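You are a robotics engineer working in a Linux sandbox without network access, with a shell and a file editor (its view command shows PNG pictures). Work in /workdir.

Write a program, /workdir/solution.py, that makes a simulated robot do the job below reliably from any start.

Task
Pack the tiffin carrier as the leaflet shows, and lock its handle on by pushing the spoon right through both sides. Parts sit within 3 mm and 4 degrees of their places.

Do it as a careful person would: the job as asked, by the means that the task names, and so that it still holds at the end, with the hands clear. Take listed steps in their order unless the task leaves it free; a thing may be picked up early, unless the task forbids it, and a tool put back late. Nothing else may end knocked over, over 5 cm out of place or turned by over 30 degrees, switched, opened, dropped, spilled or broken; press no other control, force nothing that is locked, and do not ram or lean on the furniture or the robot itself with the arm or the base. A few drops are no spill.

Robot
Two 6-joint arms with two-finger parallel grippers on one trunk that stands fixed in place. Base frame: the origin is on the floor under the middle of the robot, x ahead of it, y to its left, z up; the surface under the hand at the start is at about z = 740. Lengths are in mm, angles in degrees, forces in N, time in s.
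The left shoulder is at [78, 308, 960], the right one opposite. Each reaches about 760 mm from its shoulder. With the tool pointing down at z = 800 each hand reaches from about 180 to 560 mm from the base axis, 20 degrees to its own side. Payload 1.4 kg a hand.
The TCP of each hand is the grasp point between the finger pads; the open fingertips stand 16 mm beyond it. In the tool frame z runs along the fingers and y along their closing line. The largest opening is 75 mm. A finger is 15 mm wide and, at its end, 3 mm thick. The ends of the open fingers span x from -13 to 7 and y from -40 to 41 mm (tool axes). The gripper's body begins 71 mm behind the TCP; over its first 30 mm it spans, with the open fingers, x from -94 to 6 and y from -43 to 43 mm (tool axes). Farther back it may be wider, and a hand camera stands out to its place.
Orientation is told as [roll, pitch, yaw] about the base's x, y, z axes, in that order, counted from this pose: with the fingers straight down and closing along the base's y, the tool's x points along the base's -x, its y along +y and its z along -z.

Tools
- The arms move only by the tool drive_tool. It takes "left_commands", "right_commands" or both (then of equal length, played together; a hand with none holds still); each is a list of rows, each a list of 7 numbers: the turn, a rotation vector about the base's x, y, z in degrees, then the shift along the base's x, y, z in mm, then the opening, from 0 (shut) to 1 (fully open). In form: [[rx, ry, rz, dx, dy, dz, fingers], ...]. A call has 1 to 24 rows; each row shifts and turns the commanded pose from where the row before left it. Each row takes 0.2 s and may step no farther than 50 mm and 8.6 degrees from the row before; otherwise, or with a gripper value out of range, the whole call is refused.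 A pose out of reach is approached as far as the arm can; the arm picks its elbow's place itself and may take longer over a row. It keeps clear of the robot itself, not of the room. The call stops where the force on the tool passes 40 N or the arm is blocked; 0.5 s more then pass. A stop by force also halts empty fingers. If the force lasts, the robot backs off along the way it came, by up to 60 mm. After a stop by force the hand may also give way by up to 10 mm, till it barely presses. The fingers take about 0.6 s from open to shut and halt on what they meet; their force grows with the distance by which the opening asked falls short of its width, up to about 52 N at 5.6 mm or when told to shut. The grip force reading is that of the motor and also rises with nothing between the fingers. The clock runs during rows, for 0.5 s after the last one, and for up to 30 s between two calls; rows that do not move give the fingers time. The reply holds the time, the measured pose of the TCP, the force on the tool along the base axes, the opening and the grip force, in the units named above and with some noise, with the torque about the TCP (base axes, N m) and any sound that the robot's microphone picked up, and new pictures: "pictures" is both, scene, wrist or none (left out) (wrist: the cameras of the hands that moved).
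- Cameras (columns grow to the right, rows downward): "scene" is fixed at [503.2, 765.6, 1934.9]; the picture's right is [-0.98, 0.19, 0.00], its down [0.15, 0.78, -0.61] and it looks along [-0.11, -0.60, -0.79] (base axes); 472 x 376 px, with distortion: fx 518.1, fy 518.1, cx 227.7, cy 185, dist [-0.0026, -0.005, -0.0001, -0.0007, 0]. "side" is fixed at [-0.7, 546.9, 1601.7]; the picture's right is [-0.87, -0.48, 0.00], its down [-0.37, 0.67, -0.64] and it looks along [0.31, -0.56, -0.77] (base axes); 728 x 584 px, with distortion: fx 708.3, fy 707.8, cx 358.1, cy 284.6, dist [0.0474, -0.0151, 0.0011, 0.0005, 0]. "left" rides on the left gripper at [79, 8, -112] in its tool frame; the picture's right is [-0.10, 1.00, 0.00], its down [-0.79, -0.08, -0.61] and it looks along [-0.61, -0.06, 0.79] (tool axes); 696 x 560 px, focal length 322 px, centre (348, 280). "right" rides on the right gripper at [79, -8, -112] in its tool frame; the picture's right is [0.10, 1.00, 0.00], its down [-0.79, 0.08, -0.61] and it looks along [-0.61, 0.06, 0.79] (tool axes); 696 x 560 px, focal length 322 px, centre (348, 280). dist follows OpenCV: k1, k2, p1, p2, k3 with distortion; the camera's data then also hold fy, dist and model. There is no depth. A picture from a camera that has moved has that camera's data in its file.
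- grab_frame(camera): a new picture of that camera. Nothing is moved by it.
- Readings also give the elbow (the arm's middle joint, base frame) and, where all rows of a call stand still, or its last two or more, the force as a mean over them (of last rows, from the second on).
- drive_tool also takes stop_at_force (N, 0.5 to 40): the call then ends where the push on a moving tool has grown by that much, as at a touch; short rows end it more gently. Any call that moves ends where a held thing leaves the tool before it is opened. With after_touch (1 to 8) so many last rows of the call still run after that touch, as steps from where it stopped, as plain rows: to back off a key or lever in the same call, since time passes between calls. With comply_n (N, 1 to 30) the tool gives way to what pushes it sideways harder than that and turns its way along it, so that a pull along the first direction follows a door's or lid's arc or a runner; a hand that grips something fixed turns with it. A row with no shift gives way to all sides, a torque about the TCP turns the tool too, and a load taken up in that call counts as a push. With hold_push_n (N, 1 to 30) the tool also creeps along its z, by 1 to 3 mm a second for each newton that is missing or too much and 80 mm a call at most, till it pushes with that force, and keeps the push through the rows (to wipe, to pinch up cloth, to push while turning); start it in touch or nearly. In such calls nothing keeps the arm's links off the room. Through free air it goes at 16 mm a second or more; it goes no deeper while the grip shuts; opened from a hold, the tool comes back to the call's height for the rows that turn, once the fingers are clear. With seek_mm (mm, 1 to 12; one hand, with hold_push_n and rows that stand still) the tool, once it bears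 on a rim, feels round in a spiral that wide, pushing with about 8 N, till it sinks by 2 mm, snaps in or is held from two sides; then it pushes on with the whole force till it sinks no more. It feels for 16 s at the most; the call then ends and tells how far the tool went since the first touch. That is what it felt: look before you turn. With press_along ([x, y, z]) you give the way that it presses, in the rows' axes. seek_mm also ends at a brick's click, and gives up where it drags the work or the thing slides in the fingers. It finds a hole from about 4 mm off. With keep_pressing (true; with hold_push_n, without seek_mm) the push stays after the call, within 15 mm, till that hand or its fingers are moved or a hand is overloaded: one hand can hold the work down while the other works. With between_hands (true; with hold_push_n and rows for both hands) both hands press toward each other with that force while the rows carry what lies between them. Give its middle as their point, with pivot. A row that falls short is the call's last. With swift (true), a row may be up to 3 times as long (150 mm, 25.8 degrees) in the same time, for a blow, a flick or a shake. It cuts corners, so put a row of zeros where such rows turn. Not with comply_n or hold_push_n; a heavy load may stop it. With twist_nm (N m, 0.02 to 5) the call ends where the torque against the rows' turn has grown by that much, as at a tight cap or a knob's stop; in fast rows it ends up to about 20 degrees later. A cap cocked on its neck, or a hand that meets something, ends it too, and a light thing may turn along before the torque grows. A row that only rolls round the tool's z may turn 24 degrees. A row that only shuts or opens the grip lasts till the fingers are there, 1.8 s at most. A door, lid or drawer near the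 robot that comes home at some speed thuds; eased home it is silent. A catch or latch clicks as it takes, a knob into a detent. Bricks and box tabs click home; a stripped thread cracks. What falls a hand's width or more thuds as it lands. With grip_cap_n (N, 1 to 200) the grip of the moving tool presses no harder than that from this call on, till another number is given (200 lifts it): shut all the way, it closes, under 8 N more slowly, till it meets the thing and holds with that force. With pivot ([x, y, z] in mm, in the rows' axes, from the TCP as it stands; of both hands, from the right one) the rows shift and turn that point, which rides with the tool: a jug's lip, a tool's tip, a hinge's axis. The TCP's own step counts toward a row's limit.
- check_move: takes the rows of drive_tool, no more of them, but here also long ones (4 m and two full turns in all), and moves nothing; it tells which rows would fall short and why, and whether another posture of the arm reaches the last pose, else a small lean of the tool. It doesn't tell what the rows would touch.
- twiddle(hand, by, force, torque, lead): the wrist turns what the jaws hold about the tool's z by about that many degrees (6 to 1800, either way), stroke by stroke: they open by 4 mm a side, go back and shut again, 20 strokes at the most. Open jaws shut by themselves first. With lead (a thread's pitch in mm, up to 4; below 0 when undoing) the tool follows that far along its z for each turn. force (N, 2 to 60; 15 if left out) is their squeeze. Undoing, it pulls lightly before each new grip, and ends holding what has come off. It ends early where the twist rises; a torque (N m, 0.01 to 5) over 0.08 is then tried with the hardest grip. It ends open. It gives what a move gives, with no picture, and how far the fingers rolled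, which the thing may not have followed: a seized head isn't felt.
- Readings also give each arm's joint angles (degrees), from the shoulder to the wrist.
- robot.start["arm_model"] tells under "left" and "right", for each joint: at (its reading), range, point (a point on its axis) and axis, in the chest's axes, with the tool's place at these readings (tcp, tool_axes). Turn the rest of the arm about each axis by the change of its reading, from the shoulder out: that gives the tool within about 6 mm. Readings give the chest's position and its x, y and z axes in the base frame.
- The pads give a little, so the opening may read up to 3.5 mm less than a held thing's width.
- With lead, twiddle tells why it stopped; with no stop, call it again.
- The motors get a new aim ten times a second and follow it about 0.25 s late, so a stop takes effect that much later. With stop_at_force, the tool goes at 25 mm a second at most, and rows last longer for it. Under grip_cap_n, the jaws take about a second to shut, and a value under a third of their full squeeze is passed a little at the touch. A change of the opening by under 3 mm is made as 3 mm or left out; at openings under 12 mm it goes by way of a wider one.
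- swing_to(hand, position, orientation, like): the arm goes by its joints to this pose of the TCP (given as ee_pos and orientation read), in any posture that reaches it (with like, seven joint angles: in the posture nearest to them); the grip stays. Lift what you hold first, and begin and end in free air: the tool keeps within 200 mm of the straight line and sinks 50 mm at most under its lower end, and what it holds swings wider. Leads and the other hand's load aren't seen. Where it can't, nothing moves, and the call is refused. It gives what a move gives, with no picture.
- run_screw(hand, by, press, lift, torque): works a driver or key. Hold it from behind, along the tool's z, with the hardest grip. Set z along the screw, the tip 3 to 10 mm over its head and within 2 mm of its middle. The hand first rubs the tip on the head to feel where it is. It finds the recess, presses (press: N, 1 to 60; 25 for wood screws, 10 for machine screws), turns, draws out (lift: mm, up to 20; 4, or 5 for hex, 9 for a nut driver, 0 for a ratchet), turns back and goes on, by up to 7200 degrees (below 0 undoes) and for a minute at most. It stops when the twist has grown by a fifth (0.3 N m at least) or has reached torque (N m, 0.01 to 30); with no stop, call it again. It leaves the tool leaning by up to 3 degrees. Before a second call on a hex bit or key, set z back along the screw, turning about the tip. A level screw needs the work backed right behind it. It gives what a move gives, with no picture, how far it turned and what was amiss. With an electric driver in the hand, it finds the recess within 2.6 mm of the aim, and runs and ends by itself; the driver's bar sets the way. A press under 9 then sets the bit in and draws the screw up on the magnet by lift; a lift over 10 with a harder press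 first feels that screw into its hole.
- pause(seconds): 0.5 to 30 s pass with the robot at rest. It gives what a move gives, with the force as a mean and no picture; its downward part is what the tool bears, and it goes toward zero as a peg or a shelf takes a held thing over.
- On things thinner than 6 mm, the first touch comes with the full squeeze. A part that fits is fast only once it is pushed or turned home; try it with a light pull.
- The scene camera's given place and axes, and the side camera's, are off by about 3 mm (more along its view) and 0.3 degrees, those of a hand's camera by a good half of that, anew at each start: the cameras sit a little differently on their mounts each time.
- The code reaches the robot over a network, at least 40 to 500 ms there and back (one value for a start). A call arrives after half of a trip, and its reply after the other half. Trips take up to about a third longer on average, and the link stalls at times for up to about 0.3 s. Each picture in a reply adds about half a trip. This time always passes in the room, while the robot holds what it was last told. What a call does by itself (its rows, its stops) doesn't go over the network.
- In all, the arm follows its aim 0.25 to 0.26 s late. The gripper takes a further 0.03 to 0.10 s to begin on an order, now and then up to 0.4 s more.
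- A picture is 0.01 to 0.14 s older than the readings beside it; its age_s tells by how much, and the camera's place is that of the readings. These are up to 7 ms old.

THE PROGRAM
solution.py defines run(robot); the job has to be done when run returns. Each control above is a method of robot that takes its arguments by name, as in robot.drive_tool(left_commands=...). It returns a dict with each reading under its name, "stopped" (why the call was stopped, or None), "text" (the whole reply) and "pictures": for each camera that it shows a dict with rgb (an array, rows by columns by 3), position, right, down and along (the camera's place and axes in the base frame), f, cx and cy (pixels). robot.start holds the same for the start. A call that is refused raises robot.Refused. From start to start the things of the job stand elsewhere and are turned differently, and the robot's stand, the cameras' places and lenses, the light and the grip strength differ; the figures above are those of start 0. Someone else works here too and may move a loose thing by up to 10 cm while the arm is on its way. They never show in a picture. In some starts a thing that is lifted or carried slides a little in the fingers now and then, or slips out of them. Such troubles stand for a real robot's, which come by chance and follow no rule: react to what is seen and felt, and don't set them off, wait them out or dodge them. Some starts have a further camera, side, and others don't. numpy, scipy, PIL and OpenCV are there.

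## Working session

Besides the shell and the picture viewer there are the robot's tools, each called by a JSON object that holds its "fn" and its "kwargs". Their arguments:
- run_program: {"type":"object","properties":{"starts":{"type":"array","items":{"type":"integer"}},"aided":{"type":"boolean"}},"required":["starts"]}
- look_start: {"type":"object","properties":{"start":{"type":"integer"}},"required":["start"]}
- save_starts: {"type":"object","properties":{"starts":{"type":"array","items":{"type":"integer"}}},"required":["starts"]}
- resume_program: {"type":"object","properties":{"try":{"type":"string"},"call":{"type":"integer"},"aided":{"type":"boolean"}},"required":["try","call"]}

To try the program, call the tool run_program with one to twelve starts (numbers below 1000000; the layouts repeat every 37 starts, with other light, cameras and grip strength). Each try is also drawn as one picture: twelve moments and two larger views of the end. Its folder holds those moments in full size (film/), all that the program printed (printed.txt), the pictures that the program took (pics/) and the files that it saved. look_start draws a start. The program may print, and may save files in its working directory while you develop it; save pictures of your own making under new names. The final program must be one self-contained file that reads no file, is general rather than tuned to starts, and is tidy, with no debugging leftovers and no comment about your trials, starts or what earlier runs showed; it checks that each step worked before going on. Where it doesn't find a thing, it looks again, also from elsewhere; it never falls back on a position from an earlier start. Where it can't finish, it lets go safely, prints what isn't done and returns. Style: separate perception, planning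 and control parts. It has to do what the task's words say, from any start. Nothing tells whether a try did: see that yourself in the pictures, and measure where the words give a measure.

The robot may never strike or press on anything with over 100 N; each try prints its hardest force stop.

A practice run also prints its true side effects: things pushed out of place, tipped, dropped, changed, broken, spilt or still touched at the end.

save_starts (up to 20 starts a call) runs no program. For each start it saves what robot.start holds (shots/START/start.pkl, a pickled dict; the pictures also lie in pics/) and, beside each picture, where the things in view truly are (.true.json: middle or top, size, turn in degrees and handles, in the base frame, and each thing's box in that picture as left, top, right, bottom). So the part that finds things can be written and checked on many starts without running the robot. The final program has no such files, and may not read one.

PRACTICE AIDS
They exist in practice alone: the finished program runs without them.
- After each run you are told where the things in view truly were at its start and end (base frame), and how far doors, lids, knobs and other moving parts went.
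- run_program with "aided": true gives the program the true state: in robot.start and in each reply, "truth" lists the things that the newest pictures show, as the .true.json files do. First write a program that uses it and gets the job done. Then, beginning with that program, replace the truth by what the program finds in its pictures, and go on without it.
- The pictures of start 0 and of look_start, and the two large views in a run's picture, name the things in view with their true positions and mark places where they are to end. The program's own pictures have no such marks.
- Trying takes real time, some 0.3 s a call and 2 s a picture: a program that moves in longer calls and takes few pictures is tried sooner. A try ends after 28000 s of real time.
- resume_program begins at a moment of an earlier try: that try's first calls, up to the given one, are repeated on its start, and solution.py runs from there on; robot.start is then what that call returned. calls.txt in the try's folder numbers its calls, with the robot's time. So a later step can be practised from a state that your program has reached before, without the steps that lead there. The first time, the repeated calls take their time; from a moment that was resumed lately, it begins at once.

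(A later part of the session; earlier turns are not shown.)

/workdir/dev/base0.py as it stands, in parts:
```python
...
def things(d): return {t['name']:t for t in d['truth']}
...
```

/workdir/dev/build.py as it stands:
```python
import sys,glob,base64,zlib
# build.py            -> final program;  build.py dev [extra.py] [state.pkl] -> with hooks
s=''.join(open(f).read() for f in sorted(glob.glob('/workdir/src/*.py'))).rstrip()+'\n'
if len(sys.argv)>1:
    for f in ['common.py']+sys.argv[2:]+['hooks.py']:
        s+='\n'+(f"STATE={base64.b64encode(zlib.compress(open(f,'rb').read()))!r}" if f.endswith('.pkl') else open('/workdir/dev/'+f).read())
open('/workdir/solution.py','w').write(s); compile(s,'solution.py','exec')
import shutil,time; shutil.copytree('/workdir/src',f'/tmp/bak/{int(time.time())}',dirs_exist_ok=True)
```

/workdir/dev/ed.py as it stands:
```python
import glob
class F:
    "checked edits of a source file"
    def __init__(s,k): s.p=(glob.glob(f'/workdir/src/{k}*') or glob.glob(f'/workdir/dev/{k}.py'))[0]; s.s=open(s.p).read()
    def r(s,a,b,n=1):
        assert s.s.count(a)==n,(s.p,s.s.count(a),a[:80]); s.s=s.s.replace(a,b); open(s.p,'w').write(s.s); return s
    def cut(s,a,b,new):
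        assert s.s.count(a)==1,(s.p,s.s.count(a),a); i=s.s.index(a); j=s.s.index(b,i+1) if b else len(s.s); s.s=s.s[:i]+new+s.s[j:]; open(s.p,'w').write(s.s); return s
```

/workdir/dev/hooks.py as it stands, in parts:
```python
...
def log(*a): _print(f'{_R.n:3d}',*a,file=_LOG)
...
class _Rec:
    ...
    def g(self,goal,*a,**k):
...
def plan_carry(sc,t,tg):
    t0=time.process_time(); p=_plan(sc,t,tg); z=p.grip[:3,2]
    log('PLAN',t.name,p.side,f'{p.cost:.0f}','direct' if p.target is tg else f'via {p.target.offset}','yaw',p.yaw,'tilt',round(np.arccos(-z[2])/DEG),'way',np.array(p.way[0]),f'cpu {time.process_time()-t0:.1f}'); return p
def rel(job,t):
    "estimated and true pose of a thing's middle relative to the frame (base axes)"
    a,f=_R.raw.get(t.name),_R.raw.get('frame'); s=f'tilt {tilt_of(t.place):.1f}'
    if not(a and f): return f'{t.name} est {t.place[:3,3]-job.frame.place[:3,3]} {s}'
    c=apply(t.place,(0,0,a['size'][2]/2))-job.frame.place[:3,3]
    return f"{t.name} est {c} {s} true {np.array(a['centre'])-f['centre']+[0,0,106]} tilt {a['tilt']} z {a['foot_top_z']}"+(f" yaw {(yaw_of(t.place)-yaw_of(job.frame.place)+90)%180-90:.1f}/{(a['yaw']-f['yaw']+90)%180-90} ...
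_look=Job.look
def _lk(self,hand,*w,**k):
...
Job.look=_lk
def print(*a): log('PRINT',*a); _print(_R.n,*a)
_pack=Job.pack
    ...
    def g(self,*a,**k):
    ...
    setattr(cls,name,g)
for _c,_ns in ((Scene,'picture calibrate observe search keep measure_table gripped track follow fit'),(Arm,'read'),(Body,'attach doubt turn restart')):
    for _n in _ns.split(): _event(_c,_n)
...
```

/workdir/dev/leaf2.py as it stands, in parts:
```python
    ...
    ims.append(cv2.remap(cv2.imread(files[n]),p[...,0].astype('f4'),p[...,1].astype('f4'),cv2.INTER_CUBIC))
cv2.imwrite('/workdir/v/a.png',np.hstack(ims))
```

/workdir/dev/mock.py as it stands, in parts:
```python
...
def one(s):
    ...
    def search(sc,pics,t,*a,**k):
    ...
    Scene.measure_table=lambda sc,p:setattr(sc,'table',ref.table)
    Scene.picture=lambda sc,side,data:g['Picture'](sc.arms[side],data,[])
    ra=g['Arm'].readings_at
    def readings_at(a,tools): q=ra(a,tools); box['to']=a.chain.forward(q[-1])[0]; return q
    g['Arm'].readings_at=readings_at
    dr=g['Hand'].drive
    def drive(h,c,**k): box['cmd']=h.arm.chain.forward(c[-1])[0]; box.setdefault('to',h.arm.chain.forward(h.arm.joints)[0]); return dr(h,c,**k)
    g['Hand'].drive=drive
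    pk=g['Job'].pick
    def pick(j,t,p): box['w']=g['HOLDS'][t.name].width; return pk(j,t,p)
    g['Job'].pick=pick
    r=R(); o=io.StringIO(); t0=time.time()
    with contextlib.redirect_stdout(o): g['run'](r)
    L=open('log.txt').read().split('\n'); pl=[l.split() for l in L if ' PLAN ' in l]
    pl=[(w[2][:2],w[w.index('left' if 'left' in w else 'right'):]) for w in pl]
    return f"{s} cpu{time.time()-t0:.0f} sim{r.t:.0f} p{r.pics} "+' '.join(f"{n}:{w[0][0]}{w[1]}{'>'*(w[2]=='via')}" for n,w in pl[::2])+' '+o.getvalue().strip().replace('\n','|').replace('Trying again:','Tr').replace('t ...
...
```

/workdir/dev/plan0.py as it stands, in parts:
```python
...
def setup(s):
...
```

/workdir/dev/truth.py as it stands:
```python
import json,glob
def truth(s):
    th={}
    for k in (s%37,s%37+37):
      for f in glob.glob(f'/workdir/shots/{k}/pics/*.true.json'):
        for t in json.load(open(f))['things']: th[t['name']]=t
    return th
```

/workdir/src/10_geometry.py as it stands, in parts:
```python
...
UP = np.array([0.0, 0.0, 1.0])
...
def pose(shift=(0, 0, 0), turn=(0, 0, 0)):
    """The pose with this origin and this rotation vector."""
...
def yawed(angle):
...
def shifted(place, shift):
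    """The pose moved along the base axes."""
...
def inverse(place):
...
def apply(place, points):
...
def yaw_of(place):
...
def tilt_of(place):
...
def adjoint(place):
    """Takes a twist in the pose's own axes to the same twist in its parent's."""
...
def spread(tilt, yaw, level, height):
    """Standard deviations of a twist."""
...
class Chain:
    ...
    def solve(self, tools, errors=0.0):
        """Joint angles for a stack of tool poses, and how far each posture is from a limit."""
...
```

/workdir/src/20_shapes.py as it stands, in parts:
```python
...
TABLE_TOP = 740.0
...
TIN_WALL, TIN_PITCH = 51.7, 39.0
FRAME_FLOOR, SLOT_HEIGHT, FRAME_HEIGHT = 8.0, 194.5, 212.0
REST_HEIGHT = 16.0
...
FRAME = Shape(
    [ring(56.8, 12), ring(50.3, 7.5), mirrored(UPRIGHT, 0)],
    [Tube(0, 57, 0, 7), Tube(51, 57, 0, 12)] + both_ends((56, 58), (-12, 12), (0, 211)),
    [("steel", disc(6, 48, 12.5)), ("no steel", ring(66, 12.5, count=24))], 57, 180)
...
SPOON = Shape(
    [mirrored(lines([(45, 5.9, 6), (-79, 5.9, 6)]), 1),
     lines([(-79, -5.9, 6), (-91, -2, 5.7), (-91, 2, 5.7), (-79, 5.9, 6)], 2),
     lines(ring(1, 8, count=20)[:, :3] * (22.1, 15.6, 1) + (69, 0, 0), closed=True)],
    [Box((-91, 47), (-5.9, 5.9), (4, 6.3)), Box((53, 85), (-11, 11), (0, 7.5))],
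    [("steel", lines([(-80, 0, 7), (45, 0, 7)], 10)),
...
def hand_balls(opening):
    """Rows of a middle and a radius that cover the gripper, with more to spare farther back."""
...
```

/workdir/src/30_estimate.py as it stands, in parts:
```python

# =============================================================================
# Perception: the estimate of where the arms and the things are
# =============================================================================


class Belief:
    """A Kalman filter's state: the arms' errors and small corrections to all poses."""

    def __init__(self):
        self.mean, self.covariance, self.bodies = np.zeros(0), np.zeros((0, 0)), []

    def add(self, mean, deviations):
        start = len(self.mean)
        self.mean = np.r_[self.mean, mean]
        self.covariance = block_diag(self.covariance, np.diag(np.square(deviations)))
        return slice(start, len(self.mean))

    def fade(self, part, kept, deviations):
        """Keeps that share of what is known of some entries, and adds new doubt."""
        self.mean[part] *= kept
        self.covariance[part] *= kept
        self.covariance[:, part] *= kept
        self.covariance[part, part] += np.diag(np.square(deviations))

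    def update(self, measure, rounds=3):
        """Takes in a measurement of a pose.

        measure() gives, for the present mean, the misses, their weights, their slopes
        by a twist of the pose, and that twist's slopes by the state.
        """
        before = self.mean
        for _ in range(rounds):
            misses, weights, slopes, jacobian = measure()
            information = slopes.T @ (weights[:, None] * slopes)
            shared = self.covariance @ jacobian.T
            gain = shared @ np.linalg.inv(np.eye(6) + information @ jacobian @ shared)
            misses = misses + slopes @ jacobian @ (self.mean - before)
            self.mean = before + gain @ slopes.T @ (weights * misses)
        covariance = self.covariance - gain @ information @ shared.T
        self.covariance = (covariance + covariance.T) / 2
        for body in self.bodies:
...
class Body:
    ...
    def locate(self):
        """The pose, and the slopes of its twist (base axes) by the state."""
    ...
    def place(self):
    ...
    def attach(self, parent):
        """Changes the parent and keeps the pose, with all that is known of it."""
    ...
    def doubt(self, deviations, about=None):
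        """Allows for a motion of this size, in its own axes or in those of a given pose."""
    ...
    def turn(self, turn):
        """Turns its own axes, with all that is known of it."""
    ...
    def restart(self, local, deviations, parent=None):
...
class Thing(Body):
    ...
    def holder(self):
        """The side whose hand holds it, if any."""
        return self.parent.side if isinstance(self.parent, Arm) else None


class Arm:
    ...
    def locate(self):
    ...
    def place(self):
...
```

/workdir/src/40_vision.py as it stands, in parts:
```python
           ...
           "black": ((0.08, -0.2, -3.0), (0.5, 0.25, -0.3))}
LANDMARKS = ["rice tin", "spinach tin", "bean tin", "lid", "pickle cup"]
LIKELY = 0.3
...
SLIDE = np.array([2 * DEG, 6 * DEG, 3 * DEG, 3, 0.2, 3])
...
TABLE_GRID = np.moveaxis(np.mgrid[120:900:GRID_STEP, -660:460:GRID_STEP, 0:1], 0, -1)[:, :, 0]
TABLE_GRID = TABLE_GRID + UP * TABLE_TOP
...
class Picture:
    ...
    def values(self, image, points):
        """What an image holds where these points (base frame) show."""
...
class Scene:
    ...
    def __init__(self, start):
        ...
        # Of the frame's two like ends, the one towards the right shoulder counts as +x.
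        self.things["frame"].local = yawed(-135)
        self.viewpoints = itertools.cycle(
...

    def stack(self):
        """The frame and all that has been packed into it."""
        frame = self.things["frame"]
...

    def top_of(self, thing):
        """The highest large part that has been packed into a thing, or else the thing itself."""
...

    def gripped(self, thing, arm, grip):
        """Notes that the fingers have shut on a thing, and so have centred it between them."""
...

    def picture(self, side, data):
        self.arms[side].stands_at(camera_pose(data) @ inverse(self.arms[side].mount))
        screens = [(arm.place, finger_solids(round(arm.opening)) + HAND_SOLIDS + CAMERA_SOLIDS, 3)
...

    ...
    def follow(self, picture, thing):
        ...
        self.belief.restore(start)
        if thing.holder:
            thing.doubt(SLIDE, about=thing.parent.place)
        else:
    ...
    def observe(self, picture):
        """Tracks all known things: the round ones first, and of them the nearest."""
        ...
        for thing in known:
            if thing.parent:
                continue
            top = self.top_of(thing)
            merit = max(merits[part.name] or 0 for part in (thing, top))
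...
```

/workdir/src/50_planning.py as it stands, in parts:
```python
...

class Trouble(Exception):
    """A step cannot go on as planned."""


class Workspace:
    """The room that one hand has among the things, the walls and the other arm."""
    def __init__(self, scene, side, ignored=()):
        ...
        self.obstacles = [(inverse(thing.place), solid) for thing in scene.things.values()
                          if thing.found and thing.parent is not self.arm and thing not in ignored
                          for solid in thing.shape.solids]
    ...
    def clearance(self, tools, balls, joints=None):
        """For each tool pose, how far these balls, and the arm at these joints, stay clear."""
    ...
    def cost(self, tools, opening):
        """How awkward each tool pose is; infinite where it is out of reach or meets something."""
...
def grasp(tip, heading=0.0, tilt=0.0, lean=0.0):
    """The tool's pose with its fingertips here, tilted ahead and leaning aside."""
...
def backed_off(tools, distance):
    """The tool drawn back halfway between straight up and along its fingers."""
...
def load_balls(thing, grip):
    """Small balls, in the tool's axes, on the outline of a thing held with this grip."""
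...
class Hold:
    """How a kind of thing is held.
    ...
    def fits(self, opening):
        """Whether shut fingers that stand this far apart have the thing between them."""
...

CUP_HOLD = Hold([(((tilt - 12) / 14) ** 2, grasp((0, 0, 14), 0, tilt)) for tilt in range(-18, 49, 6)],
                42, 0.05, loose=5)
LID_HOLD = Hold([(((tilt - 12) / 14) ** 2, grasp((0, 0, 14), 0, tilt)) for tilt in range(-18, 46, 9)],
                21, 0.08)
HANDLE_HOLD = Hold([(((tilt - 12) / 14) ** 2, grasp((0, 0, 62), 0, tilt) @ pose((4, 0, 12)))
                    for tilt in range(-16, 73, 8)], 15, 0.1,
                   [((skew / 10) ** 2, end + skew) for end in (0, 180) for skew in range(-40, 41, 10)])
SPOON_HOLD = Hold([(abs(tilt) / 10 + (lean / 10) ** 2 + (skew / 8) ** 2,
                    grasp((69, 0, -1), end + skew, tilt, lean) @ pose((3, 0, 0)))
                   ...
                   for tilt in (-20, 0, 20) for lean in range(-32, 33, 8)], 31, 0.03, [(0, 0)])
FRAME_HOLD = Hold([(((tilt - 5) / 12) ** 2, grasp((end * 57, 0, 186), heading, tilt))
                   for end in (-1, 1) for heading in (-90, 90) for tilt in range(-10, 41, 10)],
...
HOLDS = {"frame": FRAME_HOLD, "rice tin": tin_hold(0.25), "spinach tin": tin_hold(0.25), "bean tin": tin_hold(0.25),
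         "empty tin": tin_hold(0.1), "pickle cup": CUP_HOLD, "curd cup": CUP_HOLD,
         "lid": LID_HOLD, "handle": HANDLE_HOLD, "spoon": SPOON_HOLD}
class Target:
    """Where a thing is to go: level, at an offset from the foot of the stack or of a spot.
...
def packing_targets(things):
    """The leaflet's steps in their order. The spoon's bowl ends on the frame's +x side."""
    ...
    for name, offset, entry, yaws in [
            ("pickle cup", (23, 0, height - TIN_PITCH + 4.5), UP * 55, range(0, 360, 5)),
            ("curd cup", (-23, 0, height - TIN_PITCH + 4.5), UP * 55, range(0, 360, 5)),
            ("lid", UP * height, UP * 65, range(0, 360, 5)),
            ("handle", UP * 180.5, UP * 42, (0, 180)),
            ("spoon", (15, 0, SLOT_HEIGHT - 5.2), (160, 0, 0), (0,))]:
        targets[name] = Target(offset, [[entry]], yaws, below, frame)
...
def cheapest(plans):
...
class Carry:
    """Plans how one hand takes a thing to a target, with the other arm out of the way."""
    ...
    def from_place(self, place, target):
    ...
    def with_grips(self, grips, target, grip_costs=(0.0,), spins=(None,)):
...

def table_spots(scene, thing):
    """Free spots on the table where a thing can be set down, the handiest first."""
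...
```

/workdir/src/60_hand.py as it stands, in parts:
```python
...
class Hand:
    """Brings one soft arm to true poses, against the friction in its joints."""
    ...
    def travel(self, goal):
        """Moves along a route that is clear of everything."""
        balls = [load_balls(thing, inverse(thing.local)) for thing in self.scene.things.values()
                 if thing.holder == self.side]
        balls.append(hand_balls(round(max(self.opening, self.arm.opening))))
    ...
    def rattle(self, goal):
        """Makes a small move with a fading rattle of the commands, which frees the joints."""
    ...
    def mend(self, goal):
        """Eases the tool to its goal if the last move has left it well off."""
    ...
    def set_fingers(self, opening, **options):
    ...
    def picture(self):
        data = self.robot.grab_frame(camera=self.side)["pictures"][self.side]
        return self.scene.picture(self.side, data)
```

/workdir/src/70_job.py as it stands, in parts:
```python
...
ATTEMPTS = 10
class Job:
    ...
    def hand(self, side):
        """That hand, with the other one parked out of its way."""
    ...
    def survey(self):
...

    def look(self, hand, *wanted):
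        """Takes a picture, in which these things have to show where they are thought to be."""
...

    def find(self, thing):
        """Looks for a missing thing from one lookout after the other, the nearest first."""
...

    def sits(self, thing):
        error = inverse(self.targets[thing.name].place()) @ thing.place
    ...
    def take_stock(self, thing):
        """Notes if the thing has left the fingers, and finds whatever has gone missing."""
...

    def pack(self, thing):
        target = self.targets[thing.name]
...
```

View /workdir/v/a.png

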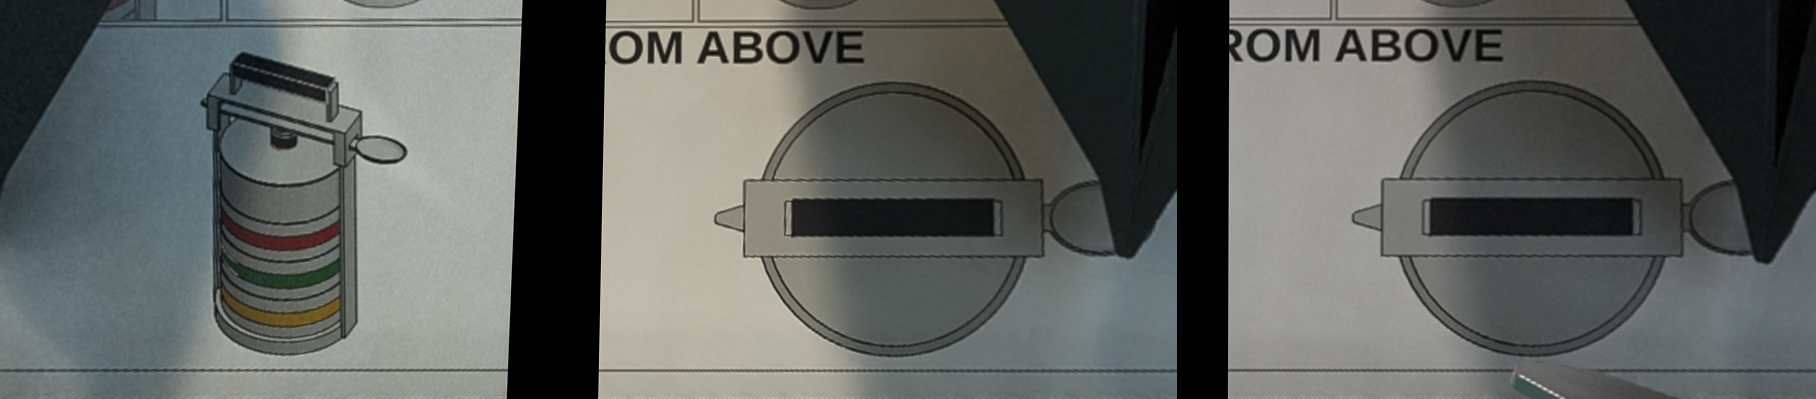

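```bash
cd /workdir/dev && cat > map0.py <<'E'
from lib import *
import plan0
sc=plan0.setup(21); T=sc.things; tg=packing_targets(T)
for t in T.values(): t.found=t.name=='frame'
T['frame'].restart(pose((450,0,740)),np.zeros(6)); sc.table=np.array([[1000,-2000],[0,0]])
def put(n): T[n].restart(tg[n].place(),np.zeros(6)); T[n].found=True; T[n].attach(T['frame'])
for n in list(tg)[:4]: put(n)
W=Workspace(sc,'right',list(sc.arms.values()))
H=range(0,181,15)
for z,op in ((14,47),(17,45)):
    print('cup z',z,op,list(H))
    for tilt in range(-12,61,8): print(tilt,*[f'{v:3.0f}' for v in W.clearance(np.array([tg['pickle cup'].place()@grasp((0,0,z),h,tilt) for h in H]),hand_balls(op))])
for n in list(tg)[4:8]: put(n)
W=Workspace(sc,'right',list(sc.arms.values()))
for dx,dz in ((3,8),(0,8),(-2,9),(0,11)):
  print('spoon',dx,dz,*[W.clearance(np.array([tg['spoon'].place((2,0,0))@grasp((69,0,7),180,tilt,l)@pose((dx,0,16-dz)) for tilt in range(0,41,10)]),hand_balls(40)).round() for l in (0,30)])
E
python3 map0.py
```

```text
cup z 14 47 [0, 15, 30, 45, 60, 75, 90, 105, 120, 135, 150, 165, 180]
-12  -2  -2  -3  -4  -3  -2  -3  -3  -3  -1  -2  -3  -3
-4  -1  -3  -3  -3  -3  -3  -2  -3  -3  -3  -3   1   6
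4  -3  -3  -3  -4  -3  -2  -3  -3  -3  -3  -1   2   5
12  -1  -1  -4  -3  -3  -3  -3  -3  -3  -2  -2   0   2
20   2  -0  -4  -3  -3  -3  -2  -2  -3  -3  -4  -1  -1
28   5   3  -1  -2  -2  -2  -3  -3  -3  -3  -2  -3  -1
36   8   5   2  -1  -3  -4  -3  -3  -3  -4  -3  -3  -2
44   1  -5  -7  -1  -2  -2  -2  -3  -3  -3  -3  -2  -3
52  -8 -13 -16  -2  -2  -2  -2  -3  -3  -4  -3  -3  -2
60 -16 -14 -15  -4  -2  -3  -3  -4  -3  -3  -2  -3  -2
cup z 17 45 [0, 15, 30, 45, 60, 75, 90, 105, 120, 135, 150, 165, 180]
-12  -1  -1  -3  -3  -3  -3  -3  -3  -3  -2   1  -2  -1
-4  -1  -2  -3  -4  -3  -2  -3  -3  -2  -4  -4   1   6
4  -1  -2  -3  -3  -3  -2  -3  -2  -3  -2   0   3   7
12   2  -0  -3  -4  -3  -3  -3  -3  -3  -2  -2   1   5
20   5  -1  -4  -4  -2  -3  -3  -3  -3  -4  -3  -1   2
28   7   4   0  -3  -3  -3  -3  -2  -3  -2  -2  -2  -0
36   9   5   2   0  -2  -3  -3  -3  -3  -3  -3  -3  -2
44   2  -4  -6  -1  -1  -3  -3  -3  -3  -3  -3  -1  -2
52  -8 -13 -16  -1  -1  -3  -3  -3  -2  -3  -3  -2  -2
60 -16 -14 -15  -3  -2  -3  -2  -3  -2  -3  -2  -3  -2
spoon 3 8 [  2.00   4.00   7.00  11.00  15.00] [-6.00 -1.00  9.00 12.00 15.00]
spoon 0 8 [  2.00   2.00   5.00   9.00  13.00] [-8.00 -2.00  8.00 10.00 13.00]
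spoon -2 9 [  2.00   2.00   5.00   9.00  12.00] [-7.00 -3.00  6.00  9.00 12.00]
spoon 0 11 [  2.00   3.00   7.00  12.00  15.00] [-6.00 -0.00  9.00 12.00 15.00]
```

```bash
cd /workdir/dev && cat > map1.py <<'E'
from lib import *
import plan0
KEY=np.array([grasp((23,0,144),180,5),grasp((23,0,200),180,5),grasp((-23,0,144),180,34),grasp((0,0,280),180,24),grasp((86,0,188),180,24,-16),grasp((235,0,188),180,24,-16),grasp((235,0,188),180,24,0)])
Y=range(-165,-60,15); print(list(Y))
for s in (0,3,4,5,7,11,13,15,20,21,22,28,31,34):
    sc=plan0.setup(s); T=sc.things
    W=Workspace(sc,'right',[*sc.arms.values(),*[T[n] for n in HOLDS]]); p=T['frame'].place[:3,3]; o=[]
    for y in Y:
        c=W.cost(pose(p,UP*y)@KEY,40); o.append(f'{c.sum():4.0f}' if c.sum()<999 else '!'+''.join(map(str,np.where(c>99)[0]))[:3].ljust(3))
    print(f'{s:2}',p[:2].astype(int),round(yaw_of(T['frame'].place)),*o)
E
python3 map1.py
```

```text
[-165, -150, -135, -120, -105, -90, -75]
 0 [461 -24] -72 !13  !13  !13  !13  !136 !135 !135
 3 [ 403 -142] -95 !56  !56    16   16 !6   !56  !356
 4 [399 -22] -89   22 !6   !56    20 !6   !56  !356
 5 [ 526    7] -90 !013 !013 !013 !013 !013 !012 !012
 7 [386 -87] -96   17 !56  !56    15   17   24 !356
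11 [ 409 -141] -109 !56  !56    16   16 !6   !56  !356
13 [411 -29] -16   23 !6   !5     21 !6   !356 !356
15 [514 -91] -91 !013 !013 !013 !013 !013 !013 !013
20 [ 415 -154] -96 !56  !56    15   17 !6   !356 !356
21 [438 -68] -85   21 !56    22   21 !6   !356 !356
22 [ 510 -121] -104 !13  !13  !13  !13  !136 !135 !135
28 [518 -85] -97 !013 !013 !013 !013 !013 !013 !012
31 [ 460 -123] -73   26 !56    19   20   30 !3   !356
34 [394  -3] -18   26 !6   !56  !5   !6   !56  !356
```

```bash
cd /workdir/dev && python3 - <<'E'
from lib import *
import plan0
sc=plan0.setup(15); a=sc.arms['right']; c=a.chain; S=c.points[0]; print(S,c.limits.T,c.links,apply(inverse(c.tool),c.wrist))
R=np.arange(100,760,4)
for h in (0,45,90):
  for z in (760,884,930,985,1020):
    o=[]
    for tilt in (0,8,16,24,34,48,64):
        ok=R[c.solve(np.array([grasp((S[0]+r,S[1],z),h,tilt) for r in R]))[1]>3]; o.append(f'{ok.max()}' if len(ok) else '-')
    print(h,z,*o)
print([(s,round(math.dist(plan0.setup(s).things['frame'].place[:2,3],plan0.setup(s).arms['right'].chain.points[0,:2])),round(math.dist(plan0.setup(s).things['frame'].place[:2,3],plan0.setup(s).arms['left'].chain.points[0,:2]))) for s in (0,2,5,10,14,15,19,22,23,24,28)])
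E
```

```text
[  60.20 -299.90  919.00] [[-148.00  -88.00    2.00  -88.00    2.00 -118.00]
 [ 173.00  118.00  175.00   88.00  178.00  118.00]] [ 40.90 +19.98j 263.99  +0.02j  59.99+244.99j -74.03  -0.01j] [ -44.00   -0.05 -166.26]
0 760 476 512 548 584 628 684 732
0 884 444 480 516 556 604 668 728
0 930 408 460 496 536 584 652 720
0 985 328 408 464 504 556 628 704
0 1020 - 344 432 480 532 608 688
45 760 488 516 540 564 596 636 672
45 884 456 484 508 536 568 616 664
45 930 420 460 488 516 548 600 652
45 985 340 400 448 484 520 572 632
45 1020 - 320 400 452 496 552 616
90 760 520 520 520 516 512 496 -
90 884 488 488 484 480 468 432 -
90 930 452 448 444 440 420 348 -
90 985 368 364 352 328 - - -
90 1020 - - - - - - -
[(0, 487, 516), (2, 473, 542), (5, 558, 551), (10, 504, 502), (14, 503, 571), (15, 500, 599), (19, 525, 544), (22, 484, 616), (23, 526, 540), (24, 509, 578), (28, 506, 598)]
```

```bash
cd /workdir/dev && sed -i "s/^for run,n,box in .*/for run,n,box in (('015_start1',184,(.04,.22,.47,.69)),('015_start17',82,(.04,.22,.47,.69))):/; s#1/420/4#1/420/10#; s#1/293/4#1/293/10#; s#np.hstack(ims))#np.hstack([np.clip(i*(235/np.percentile(i,97)),0,255).astype('u1') for i in ims]))#" leaf2.py && python3 leaf2.py
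```

```text
(no output)
```

View /workdir/v/a.png

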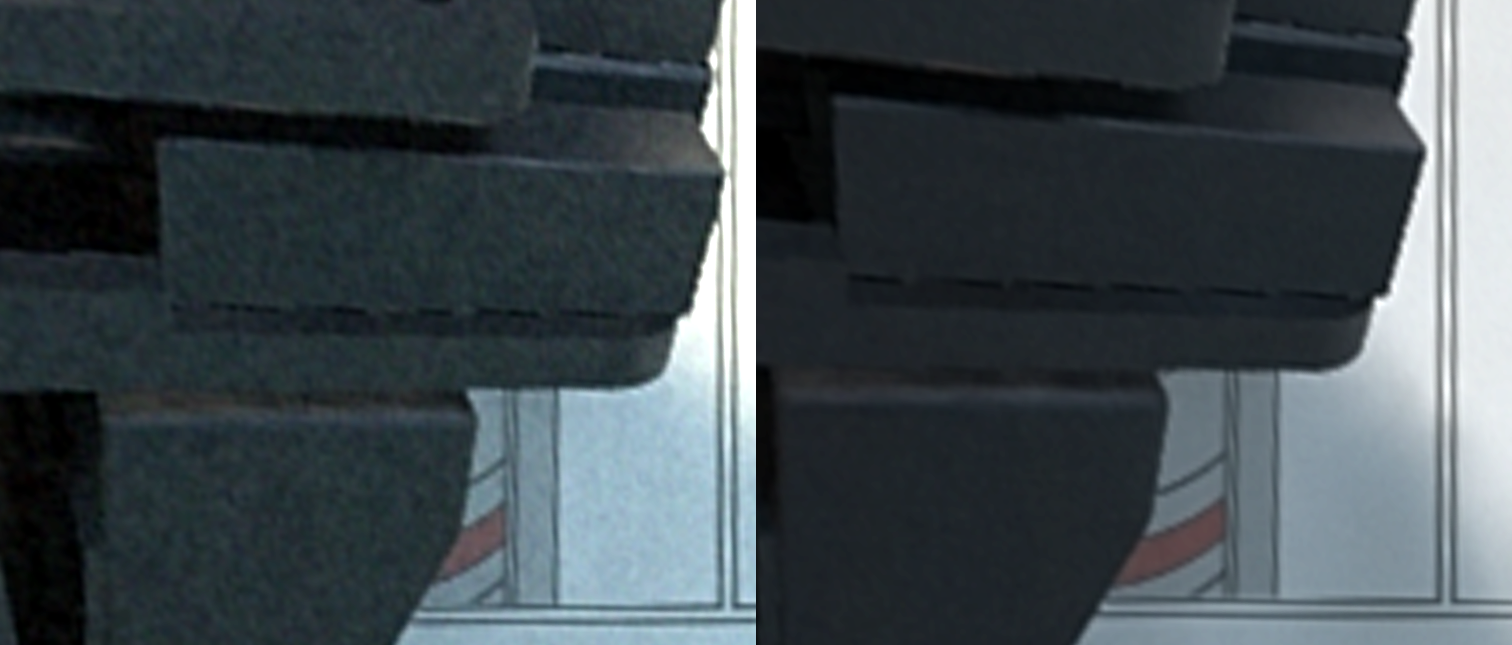

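```bash
cd /workdir/dev && python3 - <<'E'
from ed import F
F('40').r('yawed(-135)','yawed(-120)').r('''    def picture(self, side, data):
''','''    def settled(self, thing, height=0.0):
        """Notes that a thing stands level, at that height over the table."""
        def measure():
            place, jacobian = thing.locate()
            misses = np.array([-place[2, 1], place[2, 0], TABLE_TOP + height - place[2, 3]])
            return (misses, spread(0.2, 0, 0, 0.3)[[0, 1, 5]] ** -2, np.eye(6)[[0, 1, 5]],
                    adjoint(inverse(place)) @ jacobian)

        self.belief.update(measure)

    def picture(self, side, data):
''').r('''            if thing.parent:
                continue
''','''            if thing.parent:
                continue
''')
F('30').r('''        """The side whose hand holds it, if any."""
        return self.parent.side if isinstance(self.parent, Arm) else None
''','''        """The side whose hand holds it or what it stands in, if any."""
        return self.parent.side if isinstance(self.parent, Arm) else self.parent and self.parent.holder
''')
F('40').r('''        if thing.holder:
            thing.doubt(SLIDE, about=thing.parent.place)''','''        if thing.holder:
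            thing.doubt(SLIDE, about=self.arms[thing.holder].place)''')
F('50').r("thing.found and thing.parent is not self.arm and thing not in ignored","thing.found and thing.holder != side and thing not in ignored"
).cut('CUP_HOLD =','LID_HOLD =','''CUP_HOLD = Hold([(((tilt - 12) / 16) ** 2, grasp((0, 0, 15), 0, tilt)) for tilt in range(-12, 49, 6)],
                42, 0.05, loose=8)
''').cut('SPOON_HOLD =','FRAME_HOLD =','''SPOON_HOLD = Hold([(((tilt - 24) / 6) ** 2 + (lean / 10) ** 2 + (skew / 4) ** 2,
                    grasp((69, 0, 7), 180 + skew, tilt, lean) @ pose((3, 0, 6)))
                   for skew in (-40, -20, -6, 0, 6, 20, 40) for tilt in (16, 24, 32)
                   for lean in range(-32, 33, 8)], 31, 0.03, [(0, 0)])
''').r("((tilt - 12) / 14) ** 2, grasp((0, 0, 62)","((tilt - 24) / 14) ** 2, grasp((0, 0, 62)"
).r('''UP * 55, range''','''UP * 50, range''',2).r('''("lid", UP * height, UP * 65,''','''("lid", UP * height, UP * 58,''').r('(15, 0, SLOT_HEIGHT - 5.2), (160, 0, 0)','(17, 0, SLOT_HEIGHT - 5.2), (150, 0, 0)'
).cut('def table_spots',None,'''def free_gaps(scene, spots, ignored):
    """How far each of these spots on the table is from its edges and from the things on it."""
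    gaps = np.minimum(spots - scene.table[0], scene.table[1] - spots).min(axis=1) - 15
    points = np.c_[spots, np.full(len(spots), TABLE_TOP + 10)]
    for to_local, solid in Workspace(scene, "left", [*ignored, *scene.arms.values()]).obstacles:
        gaps = np.minimum(gaps, solid.distance(apply(to_local, points)))
    return gaps


def table_spots(scene, thing, stand):
    """Free spots away from the frame's stand where a thing can be set down, the handiest first."""
    spots = TABLE_GRID[::5, ::5, :2].reshape(-1, 2)
    gaps = free_gaps(scene, spots, [thing]) - np.linalg.norm(thing.shape.points[:, :2], axis=1).max()
    free = (gaps > 10) & (np.linalg.norm(spots - stand, axis=1) > ROOM_ROUND_FRAME + 10)
    spots, gaps, chosen = spots[free], gaps[free], []
    for spot in spots[np.argsort(np.linalg.norm(spots - (350, 0), axis=1) + 2000 / gaps)]:
        if all(math.dist(spot, other) > 60 for other in chosen):
            chosen.append(spot)
    return [Target((*spot, 0), [[UP * 40]], range(0, 360, 15)) for spot in chosen[:10]]


def direct_carry(scene, thing, target):
    if thing.holder:
        return Carry(scene, thing.holder, thing).with_grips(inverse(thing.local)[None], target)
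    return cheapest(Carry(scene, side, thing).from_place(thing.place, target) for side in scene.arms)


def plan_carry(scene, thing, target):
    """The best way to bring a thing to its target, or to a spot from where it can get there."""
    best = direct_carry(scene, thing, target)
    if best.cost < (np.inf if thing.holder else AWKWARD):
        return best
    for spot in table_spots(scene, thing, target.place()[:2, 3]):
        turns = [(yaw,) for yaw in spot.yaws] if thing.shape.symmetry else [spot.yaws]
        for yaws in turns:
            first = direct_carry(scene, thing, Target(spot.offset, spot.ways, yaws))
            if first.cost + 10 < best.cost:
                onward = cheapest(Carry(scene, side, thing).from_place(spot.place(yaw=yaws[0]), target)
                                  for side in scene.arms)
                best = cheapest([best, first._replace(cost=first.cost + onward.cost)])
    if best.cost == np.inf:
        raise Trouble(f"no hand can bring the {thing.name} to its place")
    return best


def stand_costs(scene, places):
    """For each of these poses of the frame, how awkward the right hand's last steps would be."""
    tools = np.array([grasp((23, 0, 195), 180, 6), grasp((-23, 0, 145), 180, 36),
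                      grasp((0, 0, 275), 180, 32), grasp((236, 0, 190), 180, 24),
                      grasp((236, 0, 190), 180, 24, -24)])
    space = Workspace(scene, "right", [*scene.arms.values(), *map(scene.things.get, HOLDS)])
    costs = space.cost((places[:, None] @ tools).reshape(-1, 4, 4), 31)
    return costs.reshape(len(places), -1).sum(axis=1)


def plan_stand(scene):
    """The next thing to move, with its target, to have the frame stand handy; None if it does."""
    frame = scene.things["frame"]
    present = stand_costs(scene, frame.place[None])[0]
    if present < HANDY:
        return None
    movable = [thing for thing in map(scene.things.get, HOLDS)
               if thing.found and thing not in scene.stack() and thing.shape is not SPOON]
    spots = frame.place[:2, 3] + np.mgrid[-225:121:15, -210:211:15].reshape(2, -1).T
    reach = np.linalg.norm(spots - scene.arms["right"].shoulder.place[:2, 3], axis=1)
    spots = spots[(abs(reach - 400) < 80) & (free_gaps(scene, spots, movable + scene.stack()) > 70)]
    places = np.array([pose((*spot, TABLE_TOP), UP * yaw) for spot in spots for yaw in range(-140, -90, 8)])
    in_the_way = [[thing for thing in movable
                   if math.dist(thing.place[:2, 3], place[:2, 3]) < ROOM_ROUND_FRAME] for place in places]
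    costs = (stand_costs(scene, places) + [10 * len(things) for things in in_the_way]
             + np.linalg.norm((places - frame.place)[:, :3, 3], axis=1) / 25)
    for index in np.argsort(costs)[:12]:
        if costs[index] + 8 < present:
            spot, (thing, *_) = places[index, :2, 3], in_the_way[index] + [frame]
            targets = ([Target((*spot, 0), [[UP * 25]], [yaw_of(places[index])])] if thing is frame
                       else table_spots(scene, thing, spot))
            plan = cheapest(direct_carry(scene, thing, target) for target in targets)
            if plan.target:
                return thing, plan.target
    return None
''').r('''

class Trouble(Exception):''','''
ROOM_ROUND_FRAME = 128
HANDY, AWKWARD = 24, 42


class Trouble(Exception):''')
F('60').r('''load_balls(thing, inverse(thing.local)) for thing in self.scene.things.values()
                 if thing.holder == self.side]''','''load_balls(thing, inverse(thing.place) @ self.arm.place)
                 for thing in self.scene.things.values() if thing.holder == self.side]''')
F('60').r('''        return self.scene.picture(self.side, data)''','''        return self.scene.picture(self.side, data)

    def look(self, *wanted):
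        """Takes a picture, in which these things have to show where they are thought to be."""
        picture = self.picture()
        merits = self.scene.observe(picture)
        for thing in wanted:
            if max(merits[part.name] or 0 for part in self.scene.stack(thing)) < LIKELY:
                if not thing.parent:
                    thing.missing = True
                    self.scene.search([picture], thing)
                raise Trouble(f"the {thing.name} is not where it was")
''')
F('40').cut('    def stack(self)','    def top_of','''    def stack(self, base=None):
        """A thing, by default the frame, and all that has been packed into it."""
        base = base or self.things["frame"]
        return [base] + [thing for thing in self.things.values() if thing.parent is base]

''')
open('/workdir/src/65_moves.py','w').write('''

# =============================================================================
# Control: picking a thing up and putting it in its place
# =============================================================================


def pick(hand, thing, plan):
    hold = HOLDS[thing.name]

    def tool(distance):
        return backed_off(thing.place @ plan.spin @ plan.grip, distance)

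    hand.opening = hold.wide
    hand.travel(tool(55))
    hand.look(thing)
    try:
        hand.slide(tool(22))
        hand.look(thing)
        hand.mend(tool(22))
        hand.slide(tool(0), 8)
        hand.look(thing)
        hand.ease(tool(0))
        hand.set_fingers(0)
        if not hold.fits(hand.arm.opening):
            hand.set_fingers(hold.wide)
            raise Trouble(f"the fingers missed the {thing.name}")
    except Trouble:
        hand.slide(backed_off(hand.arm.place, 35))
        thing.doubt(spread(0, 3, 3, 0))
        raise
    thing.turn(plan.spin)
    hand.scene.gripped(thing, hand.arm, plan.grip)
    hand.arm.load = sum(HOLDS[part.name].mass for part in hand.scene.stack(thing))
    hand.arm.load_at = apply(thing.local, UP * 15)
    hand.slide(shifted(hand.arm.place, UP * 26))
    hand.look(thing)


class Placing:
    """Lowers a held thing onto its target. Offsets from the target are in the target's axes."""

    POINT = (0, 0, 0)

    def __init__(self, hand, thing, plan):
        self.hand, self.thing, self.plan, self.target = hand, thing, plan, plan.target

    def tool(self, offset):
        return self.target.place(offset, self.plan.yaw) @ inverse(self.thing.local)

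    def offset(self):
        return apply(inverse(self.target.place()) @ self.thing.place, self.POINT) - self.POINT

    def look(self, *others):
        if self.target.frame:
            self.target.frame.doubt(spread(0, 0.5, 0.5, 0))
        self.thing.doubt(0.1 * SLIDE, about=self.hand.arm.place)
        self.hand.look(self.thing, *others)

    def slide(self, offset):
        self.hand.slide(self.tool(offset), 8)
        self.look()

    def ease(self, offset, tolerance=1.0):
        self.hand.ease(self.tool(offset), apply(self.thing.local, self.POINT), tolerance)

    def run(self):
        self.hand.travel(self.tool(self.plan.way[0]))
        self.look(*filter(None, [self.target.frame]))
        self.ease(self.plan.way[0], 2)
        self.bring_home()
        self.let_go()

    def bring_home(self):
        for offset in [*self.plan.way[1:], UP * 9]:
            self.slide(offset)
        self.ease(UP * 7)
        self.hand.arm.load = 0
        self.hand.rattle(self.tool(-UP))

    def let_go(self):
        self.thing.attach(self.target.frame)
        self.hand.arm.load = 0
        self.hand.set_fingers(HOLDS[self.thing.name].loose)
        self.hand.slide(backed_off(self.hand.arm.place, 45), 9)
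        self.thing.doubt(spread(2, 2, 2, 2))
        self.hand.look(self.thing)


class SlippingOn(Placing):
    """Slips the handle's sleeves over the uprights."""

    CLEAR = FRAME_HEIGHT - HANDLE_SEAT

    def bring_home(self):
        self.slide(UP * (self.CLEAR + 5))
        for aside in (0, 1.5, -1.5, 3, -3):
            self.ease((aside, 0, self.CLEAR + 4), 0.8)
            self.look()
            for depth in (-1, 2, 6):
                self.hand.rattle(self.tool((aside, 0, self.CLEAR - depth)))
            self.look()
            if self.offset()[2] < self.CLEAR - 3:
                break
        else:
            self.slide(self.plan.way[0])
            raise Trouble("the handle does not go over the uprights")
        self.slide((aside, 0, 6))
        self.hand.arm.load = 0
        self.hand.rattle(self.tool((aside, 0, -1)))


class Threading(Placing):
    """Pushes the spoon through the slots of both sides, lining its tip up before each."""

    POINT = (-91, 0, 5.2)
    WALLS = (136, 22)

    def bring_home(self):
        for wall in self.WALLS:
            for distance in np.arange(wall + 5, self.offset()[0] - 10, 45)[::-1]:
                self.slide((distance, 0, 0))
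            self.enter(wall)
        for _ in range(3):
            self.hand.rattle(self.tool(-UP))
            self.look()
            if abs(self.offset()[0]) < 0.8:
                break

    def enter(self, wall):
        for rise in (0, 2, -2, 4, -4):
            self.ease((wall + 5, 0, rise))
            self.look()
            self.slide((wall - 14, 0, rise))
            if self.offset()[0] < wall - 9:
                return
            self.slide((wall + 5, 0, 0))
        raise Trouble("the spoon does not go into the slot")
''')
F('20').r('FRAME_FLOOR, SLOT_HEIGHT, FRAME_HEIGHT = 8.0, 194.5, 212.0','FRAME_FLOOR, HANDLE_SEAT, SLOT_HEIGHT, FRAME_HEIGHT = 8.0, 180.5, 194.5, 212.0')
F('50').r('UP * 180.5','UP * HANDLE_SEAT')
F('70').cut('    def look(','    def find(','').cut('    def pick(','    def sits(','').cut('    def pack(',None,'''    def carry(self, thing, target):
        """Brings a thing to its target, or a stage nearer; tells whether it got there."""
        if not thing.holder:
            plan = plan_carry(self.scene, thing, target)
            pick(self.hand(plan.side), thing, plan)
        plan = plan_carry(self.scene, thing, target)
        kinds = {"handle": SlippingOn, "spoon": Threading} if plan.target.frame else {}
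        kinds.get(thing.name, Placing)(self.hand(plan.side), thing, plan).run()
        if not plan.target.frame and tilt_of(thing.place) < 5:
            self.scene.settled(thing)
        return plan.target is target

    def arrange(self):
        """Stands the frame where the right hand can do the last steps, making room if need be."""
        move = None
        for _ in range(ATTEMPTS):
            try:
                self.take_stock(move[0] if move else self.frame)
                if not (move and move[0].holder):
                    move = plan_stand(self.scene)
                if not move:
                    return
                self.carry(*move)
            except Trouble as trouble:
                print(f"Trying again: {trouble}.")

    def pack(self, thing):
        target = self.targets[thing.name]
        for _ in range(ATTEMPTS):
            try:
                self.take_stock(thing)
                if self.carry(thing, target) and self.sits(thing):
                    if thing.shape is not SPOON:
                        self.scene.settled(thing, target.offset[2])
                    return
            except Trouble as trouble:
                print(f"Trying again: {trouble}.")
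        raise Trouble(f"the {thing.name} would not go into its place")


def run(robot):
    job = Job(robot)
    job.survey()
    for name in job.targets:
        if len(job.scene.stack()) < 3:
            job.arrange()
        job.pack(job.things[name])
''')
F('hooks').cut('_look=Job.look','def print(','''_look=Hand.look
def _lk(self,*w,**k):
    try: return _look(self,*w,**k)
    finally:
        for t in w[:1]: log('   ',rel(self.scene,t))
Hand.look=_lk
_ps=plan_stand
def plan_stand(sc):
    t0=time.process_time(); m=_ps(sc); f=sc.things['frame'].place
    log('STAND',f[:2,3].round(),round(yaw_of(f)),stand_costs(sc,f[None]),m and (m[0].name,np.round(m[1].offset[:2]),round(m[1].yaws[0])),f'cpu {time.process_time()-t0:.1f}'); return m
''').cut('def rel(','_look=','''def rel(sc,t):
    "estimated and true pose of a thing's middle in the frame's axes"
    a,f,fr=_R.raw.get(t.name),_R.raw.get('frame'),sc.things['frame'].place
    c=apply(inverse(fr)@t.place,(0,0,a['size'][2]/2 if a else 0)); s=f'{t.name[:6]} est {c} tilt {tilt_of(t.place):.1f}'
    if not(a and f): return s
    y=yaw_of(fr)+(f['yaw']-yaw_of(fr)+90)%180-90
    return s+f" true {apply(yawed(-y),np.array(a['centre'])-f['centre']+[0,0,106])} tilt {a['tilt']} z {np.array(a['foot_top_z'])-740}"+(f" yaw {(yaw_of(t.place)-yaw_of(fr)+90)%180-90:.1f}/{(a['yaw']-f['yaw']+90)%180-90}" if t.shape.symmetry else '')+f" fr {f['centre'][:2]} {f['yaw']}"+(f" FRAME TILT {f['tilt']}" if f['tilt'] else '')
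''').r("f'via {p.target.offset}'","f'via {np.round(p.target.offset[:2])}'")
F('mock').cut("    pk=g['Job'].pick","    r=R()","""    pk=g['pick']
    def pick(h,t,p): box['w']=g['HOLDS'][t.name].width; return pk(h,t,p)
    g['pick']=pick
""")
E
cd .. && python3 dev/build.py dev && time python3 dev/mock.py 21 15 5 13; grep -hE "STAND|PLAN" /tmp/mock/15/log.txt
```

```text
21 cpu186 sim324 p70 ri:l34 sp:r26 be:l29 em:r22 pi:r54 cu:r35 li:r23 ha:l31 bring the spoon to its place.|sol.Trouble: the spoon would not go into its place
15 cpu28 sim185 p42 ri:r32 sp:r28 be:r28 em:r24 pickle cup to its place.|sol.Trouble: the pickle cup would not go into its place
5 cpu22 sim373 p77 ri:l35 sp:l31 be:l29 em:r28 pi:l59 cu:r62 li:l29 ha:l48 sp:r36 
13 cpu159 sim337 p77 ri:l34 sp:r34 be:l22 em:r17 pi:r33 cu:r55> cu:r33 li:r26 ha:l25 bring the spoon to its place.|sol.Trouble: the spoon would not go into its place
 15 PLAN rice tin right 32 direct yaw 150 tilt 40 way [  0.0 -70.0  16.0] cpu 0.3
 25 PLAN rice tin right 20 direct yaw 150 tilt 40 way [  0.0 -70.0  16.0] cpu 0.1
 42 PLAN spinach tin right 28 direct yaw 200 tilt 10 way [  0.0 -70.0  16.0] cpu 0.2
 52 PLAN spinach tin right 25 direct yaw 200 tilt 10 way [  0.0 -70.0  16.0] cpu 0.1
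 69 PLAN bean tin right 28 direct yaw 145 tilt 40 way [  0.0 -70.0  16.0] cpu 0.3
 82 PLAN bean tin right 14 direct yaw 140 tilt 40 way [  0.0 -70.0  16.0] cpu 0.1
 99 PLAN empty tin right 24 direct yaw 150 tilt 30 way [  0.0 -70.0  16.0] cpu 0.2
112 PLAN empty tin right 16 direct yaw 150 tilt 30 way [  0.0 -70.0  16.0] cpu 0.1Traceback (most recent call last):
  File "<stdin>", line 287, in <module>
  File "/workdir/dev/ed.py", line 8, in cut
    assert s.s.count(a)==1,(s.p,s.s.count(a),a); i=s.s.index(a); j=s.s.index(b,i+1) if b else len(s.s); s.s=s.s[:i]+new+s.s[j:]; open(s.p,'w').write(s.s); return s
           ^^^^^^^^^^^^^^^
AssertionError: ('/workdir/src/70_job.py', 2, '    def look(')

real	3m30.902s
user	6m31.524s
sys	0m0.868s
```

```bash
cd /workdir/dev && python3 - <<'E' && cd .. && python3 dev/build.py dev && time timeout 200 python3 dev/mock.py 21 15 5 13; grep -hE "STAND|PLAN" /tmp/mock/15/log.txt | awk 'NR<12'
from ed import F
F('70').cut('    def look(self','    def find(','').cut('    def pick(','    def sits(','').cut('    def pack(',None,'''    def carry(self, thing, target):
        """Brings a thing to its target, or a stage nearer; tells whether it got there."""
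        if not thing.holder:
            plan = plan_carry(self.scene, thing, target)
            pick(self.hand(plan.side), thing, plan)
        plan = plan_carry(self.scene, thing, target)
        kinds = {"handle": SlippingOn, "spoon": Threading} if plan.target.frame else {}
        kinds.get(thing.name, Placing)(self.hand(plan.side), thing, plan).run()
        if not plan.target.frame and tilt_of(thing.place) < 5:
            self.scene.settled(thing)
        return plan.target is target

    def arrange(self):
        """Stands the frame where the right hand can do the last steps, making room if need be."""
        move = None
        for _ in range(ATTEMPTS):
            try:
                self.take_stock(move[0] if move else self.frame)
                if not (move and move[0].holder):
                    move = plan_stand(self.scene)
                if not move:
                    return
                self.carry(*move)
            except Trouble as trouble:
                print(f"Trying again: {trouble}.")

    def pack(self, thing):
        target = self.targets[thing.name]
        for _ in range(ATTEMPTS):
            try:
                self.take_stock(thing)
                if self.carry(thing, target) and self.sits(thing):
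                    if thing.shape is not SPOON:
                        self.scene.settled(thing, target.offset[2])
                    return
            except Trouble as trouble:
                print(f"Trying again: {trouble}.")
        raise Trouble(f"the {thing.name} would not go into its place")


def run(robot):
    job = Job(robot)
    job.survey()
    for name in job.targets:
        if len(job.scene.stack()) < 3:
            job.arrange()
        job.pack(job.things[name])
''')
F('hooks').cut('_look=Job.look','def print(','''_look=Hand.look
def _lk(self,*w,**k):
    try: return _look(self,*w,**k)
    finally:
        for t in w[:1]: log('   ',rel(self.scene,t))
Hand.look=_lk
_ps=plan_stand
def plan_stand(sc):
    t0=time.process_time(); m=_ps(sc); f=sc.things['frame'].place
    log('STAND',f[:2,3].round(),round(yaw_of(f)),stand_costs(sc,f[None]),m and (m[0].name,np.round(m[1].offset[:2]),round(m[1].yaws[0])),f'cpu {time.process_time()-t0:.1f}'); return m
''').cut('def rel(','_look=','''def rel(sc,t):
    "estimated and true pose of a thing's middle in the frame's axes"
    a,f,fr=_R.raw.get(t.name),_R.raw.get('frame'),sc.things['frame'].place
    c=apply(inverse(fr)@t.place,(0,0,a['size'][2]/2 if a else 0)); s=f'{t.name[:6]} est {c} tilt {tilt_of(t.place):.1f}'
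    if not(a and f): return s
    y=yaw_of(fr)+(f['yaw']-yaw_of(fr)+90)%180-90
    return s+f" true {apply(yawed(-y),np.array(a['centre'])-f['centre']+[0,0,106])} tilt {a['tilt']} z {np.array(a['foot_top_z'])-740}"+(f" yaw {(yaw_of(t.place)-yaw_of(fr)+90)%180-90:.1f}/{(a['yaw']-f['yaw']+90)%180-90}" if t.shape.symmetry else '')+f" fr {f['centre'][:2]} {f['yaw']}"+(f" FRAME TILT {f['tilt']}" if f['tilt'] else '')
''').r("f'via {p.target.offset}'","f'via {np.round(p.target.offset[:2])}'").r("gripped track","gripped settled track")
F('mock').cut("    pk=g['Job'].pick","    r=R()","""    pk=g['pick']
    def pick(h,t,p): box['w']=g['HOLDS'][t.name].width; return pk(h,t,p)
    g['pick']=pick
    pc=g['plan_carry']
    def plan_carry(*a):
        try: return pc(*a)
        except g['Trouble'] as e: raise RuntimeError(str(e))
    g['plan_carry']=plan_carry
""")
E
```

```text
21 cpu12 sim418 p93 fr:r20 ri:r32 sp:r27 be:r30 em:r20 pi:r58 cu:r31 li:r22 ha:r38 sp:r25 
15 cpu38 sim518 p103 fr:r24 ri:r32 sp:r26 be:r28 em:r18 pi:r32 cu:r34 li:r21 ha:l43> ha:r23 sp:r67 
5 cpu10 sim439 p100 li:r25 fr:l28 ri:l28 sp:r25 be:l24 em:r21 pi:r36 cu:r45 li:r27 ha:l26 sp:r32 
13 cpu33 sim505 p107 fr:r23 ri:r40 sp:r29 be:l23 em:r20 pi:r35 cu:r49> cu:r28 li:r25 ha:l44> ha:r22 sp:r23 
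 15 STAND [514.0 -91.0] -91 [ inf] ('frame', array([ 454.0, -136.0]), -132) cpu 0.6
 15 PLAN frame right 24 direct yaw -132.0 tilt 30 way [  0.0   0.0  25.0] cpu 0.0
 25 PLAN frame right 15 direct yaw -132.0 tilt 30 way [  0.0   0.0  25.0] cpu 0.0
 38 STAND [ 454.0 -137.0] -132 [ 11.7] None cpu 0.0
 38 PLAN rice tin right 32 direct yaw 155 tilt 40 way [  0.0 -70.0  51.0] cpu 0.4
 48 PLAN rice tin right 19 direct yaw 155 tilt 40 way [  0.0 -70.0  51.0] cpu 0.1
 65 STAND [ 454.0 -138.0] -132 [ 11.6] None cpu 0.0
 65 PLAN spinach tin right 26 direct yaw 160 tilt 10 way [  0.0  70.0  16.0] cpu 0.3
 75 PLAN spinach tin right 23 direct yaw 160 tilt 10 way [  0.0  70.0  16.0] cpu 0.1
 92 PLAN bean tin right 28 direct yaw 150 tilt 40 way [  0.0 -70.0  16.0] cpu 0.3
106 PLAN bean tin right 14 direct yaw 150 tilt 40 way [  0.0 -70.0  16.0] cpu 0.1
real	0m57.023s
user	1m33.941s
sys	0m0.578s
```

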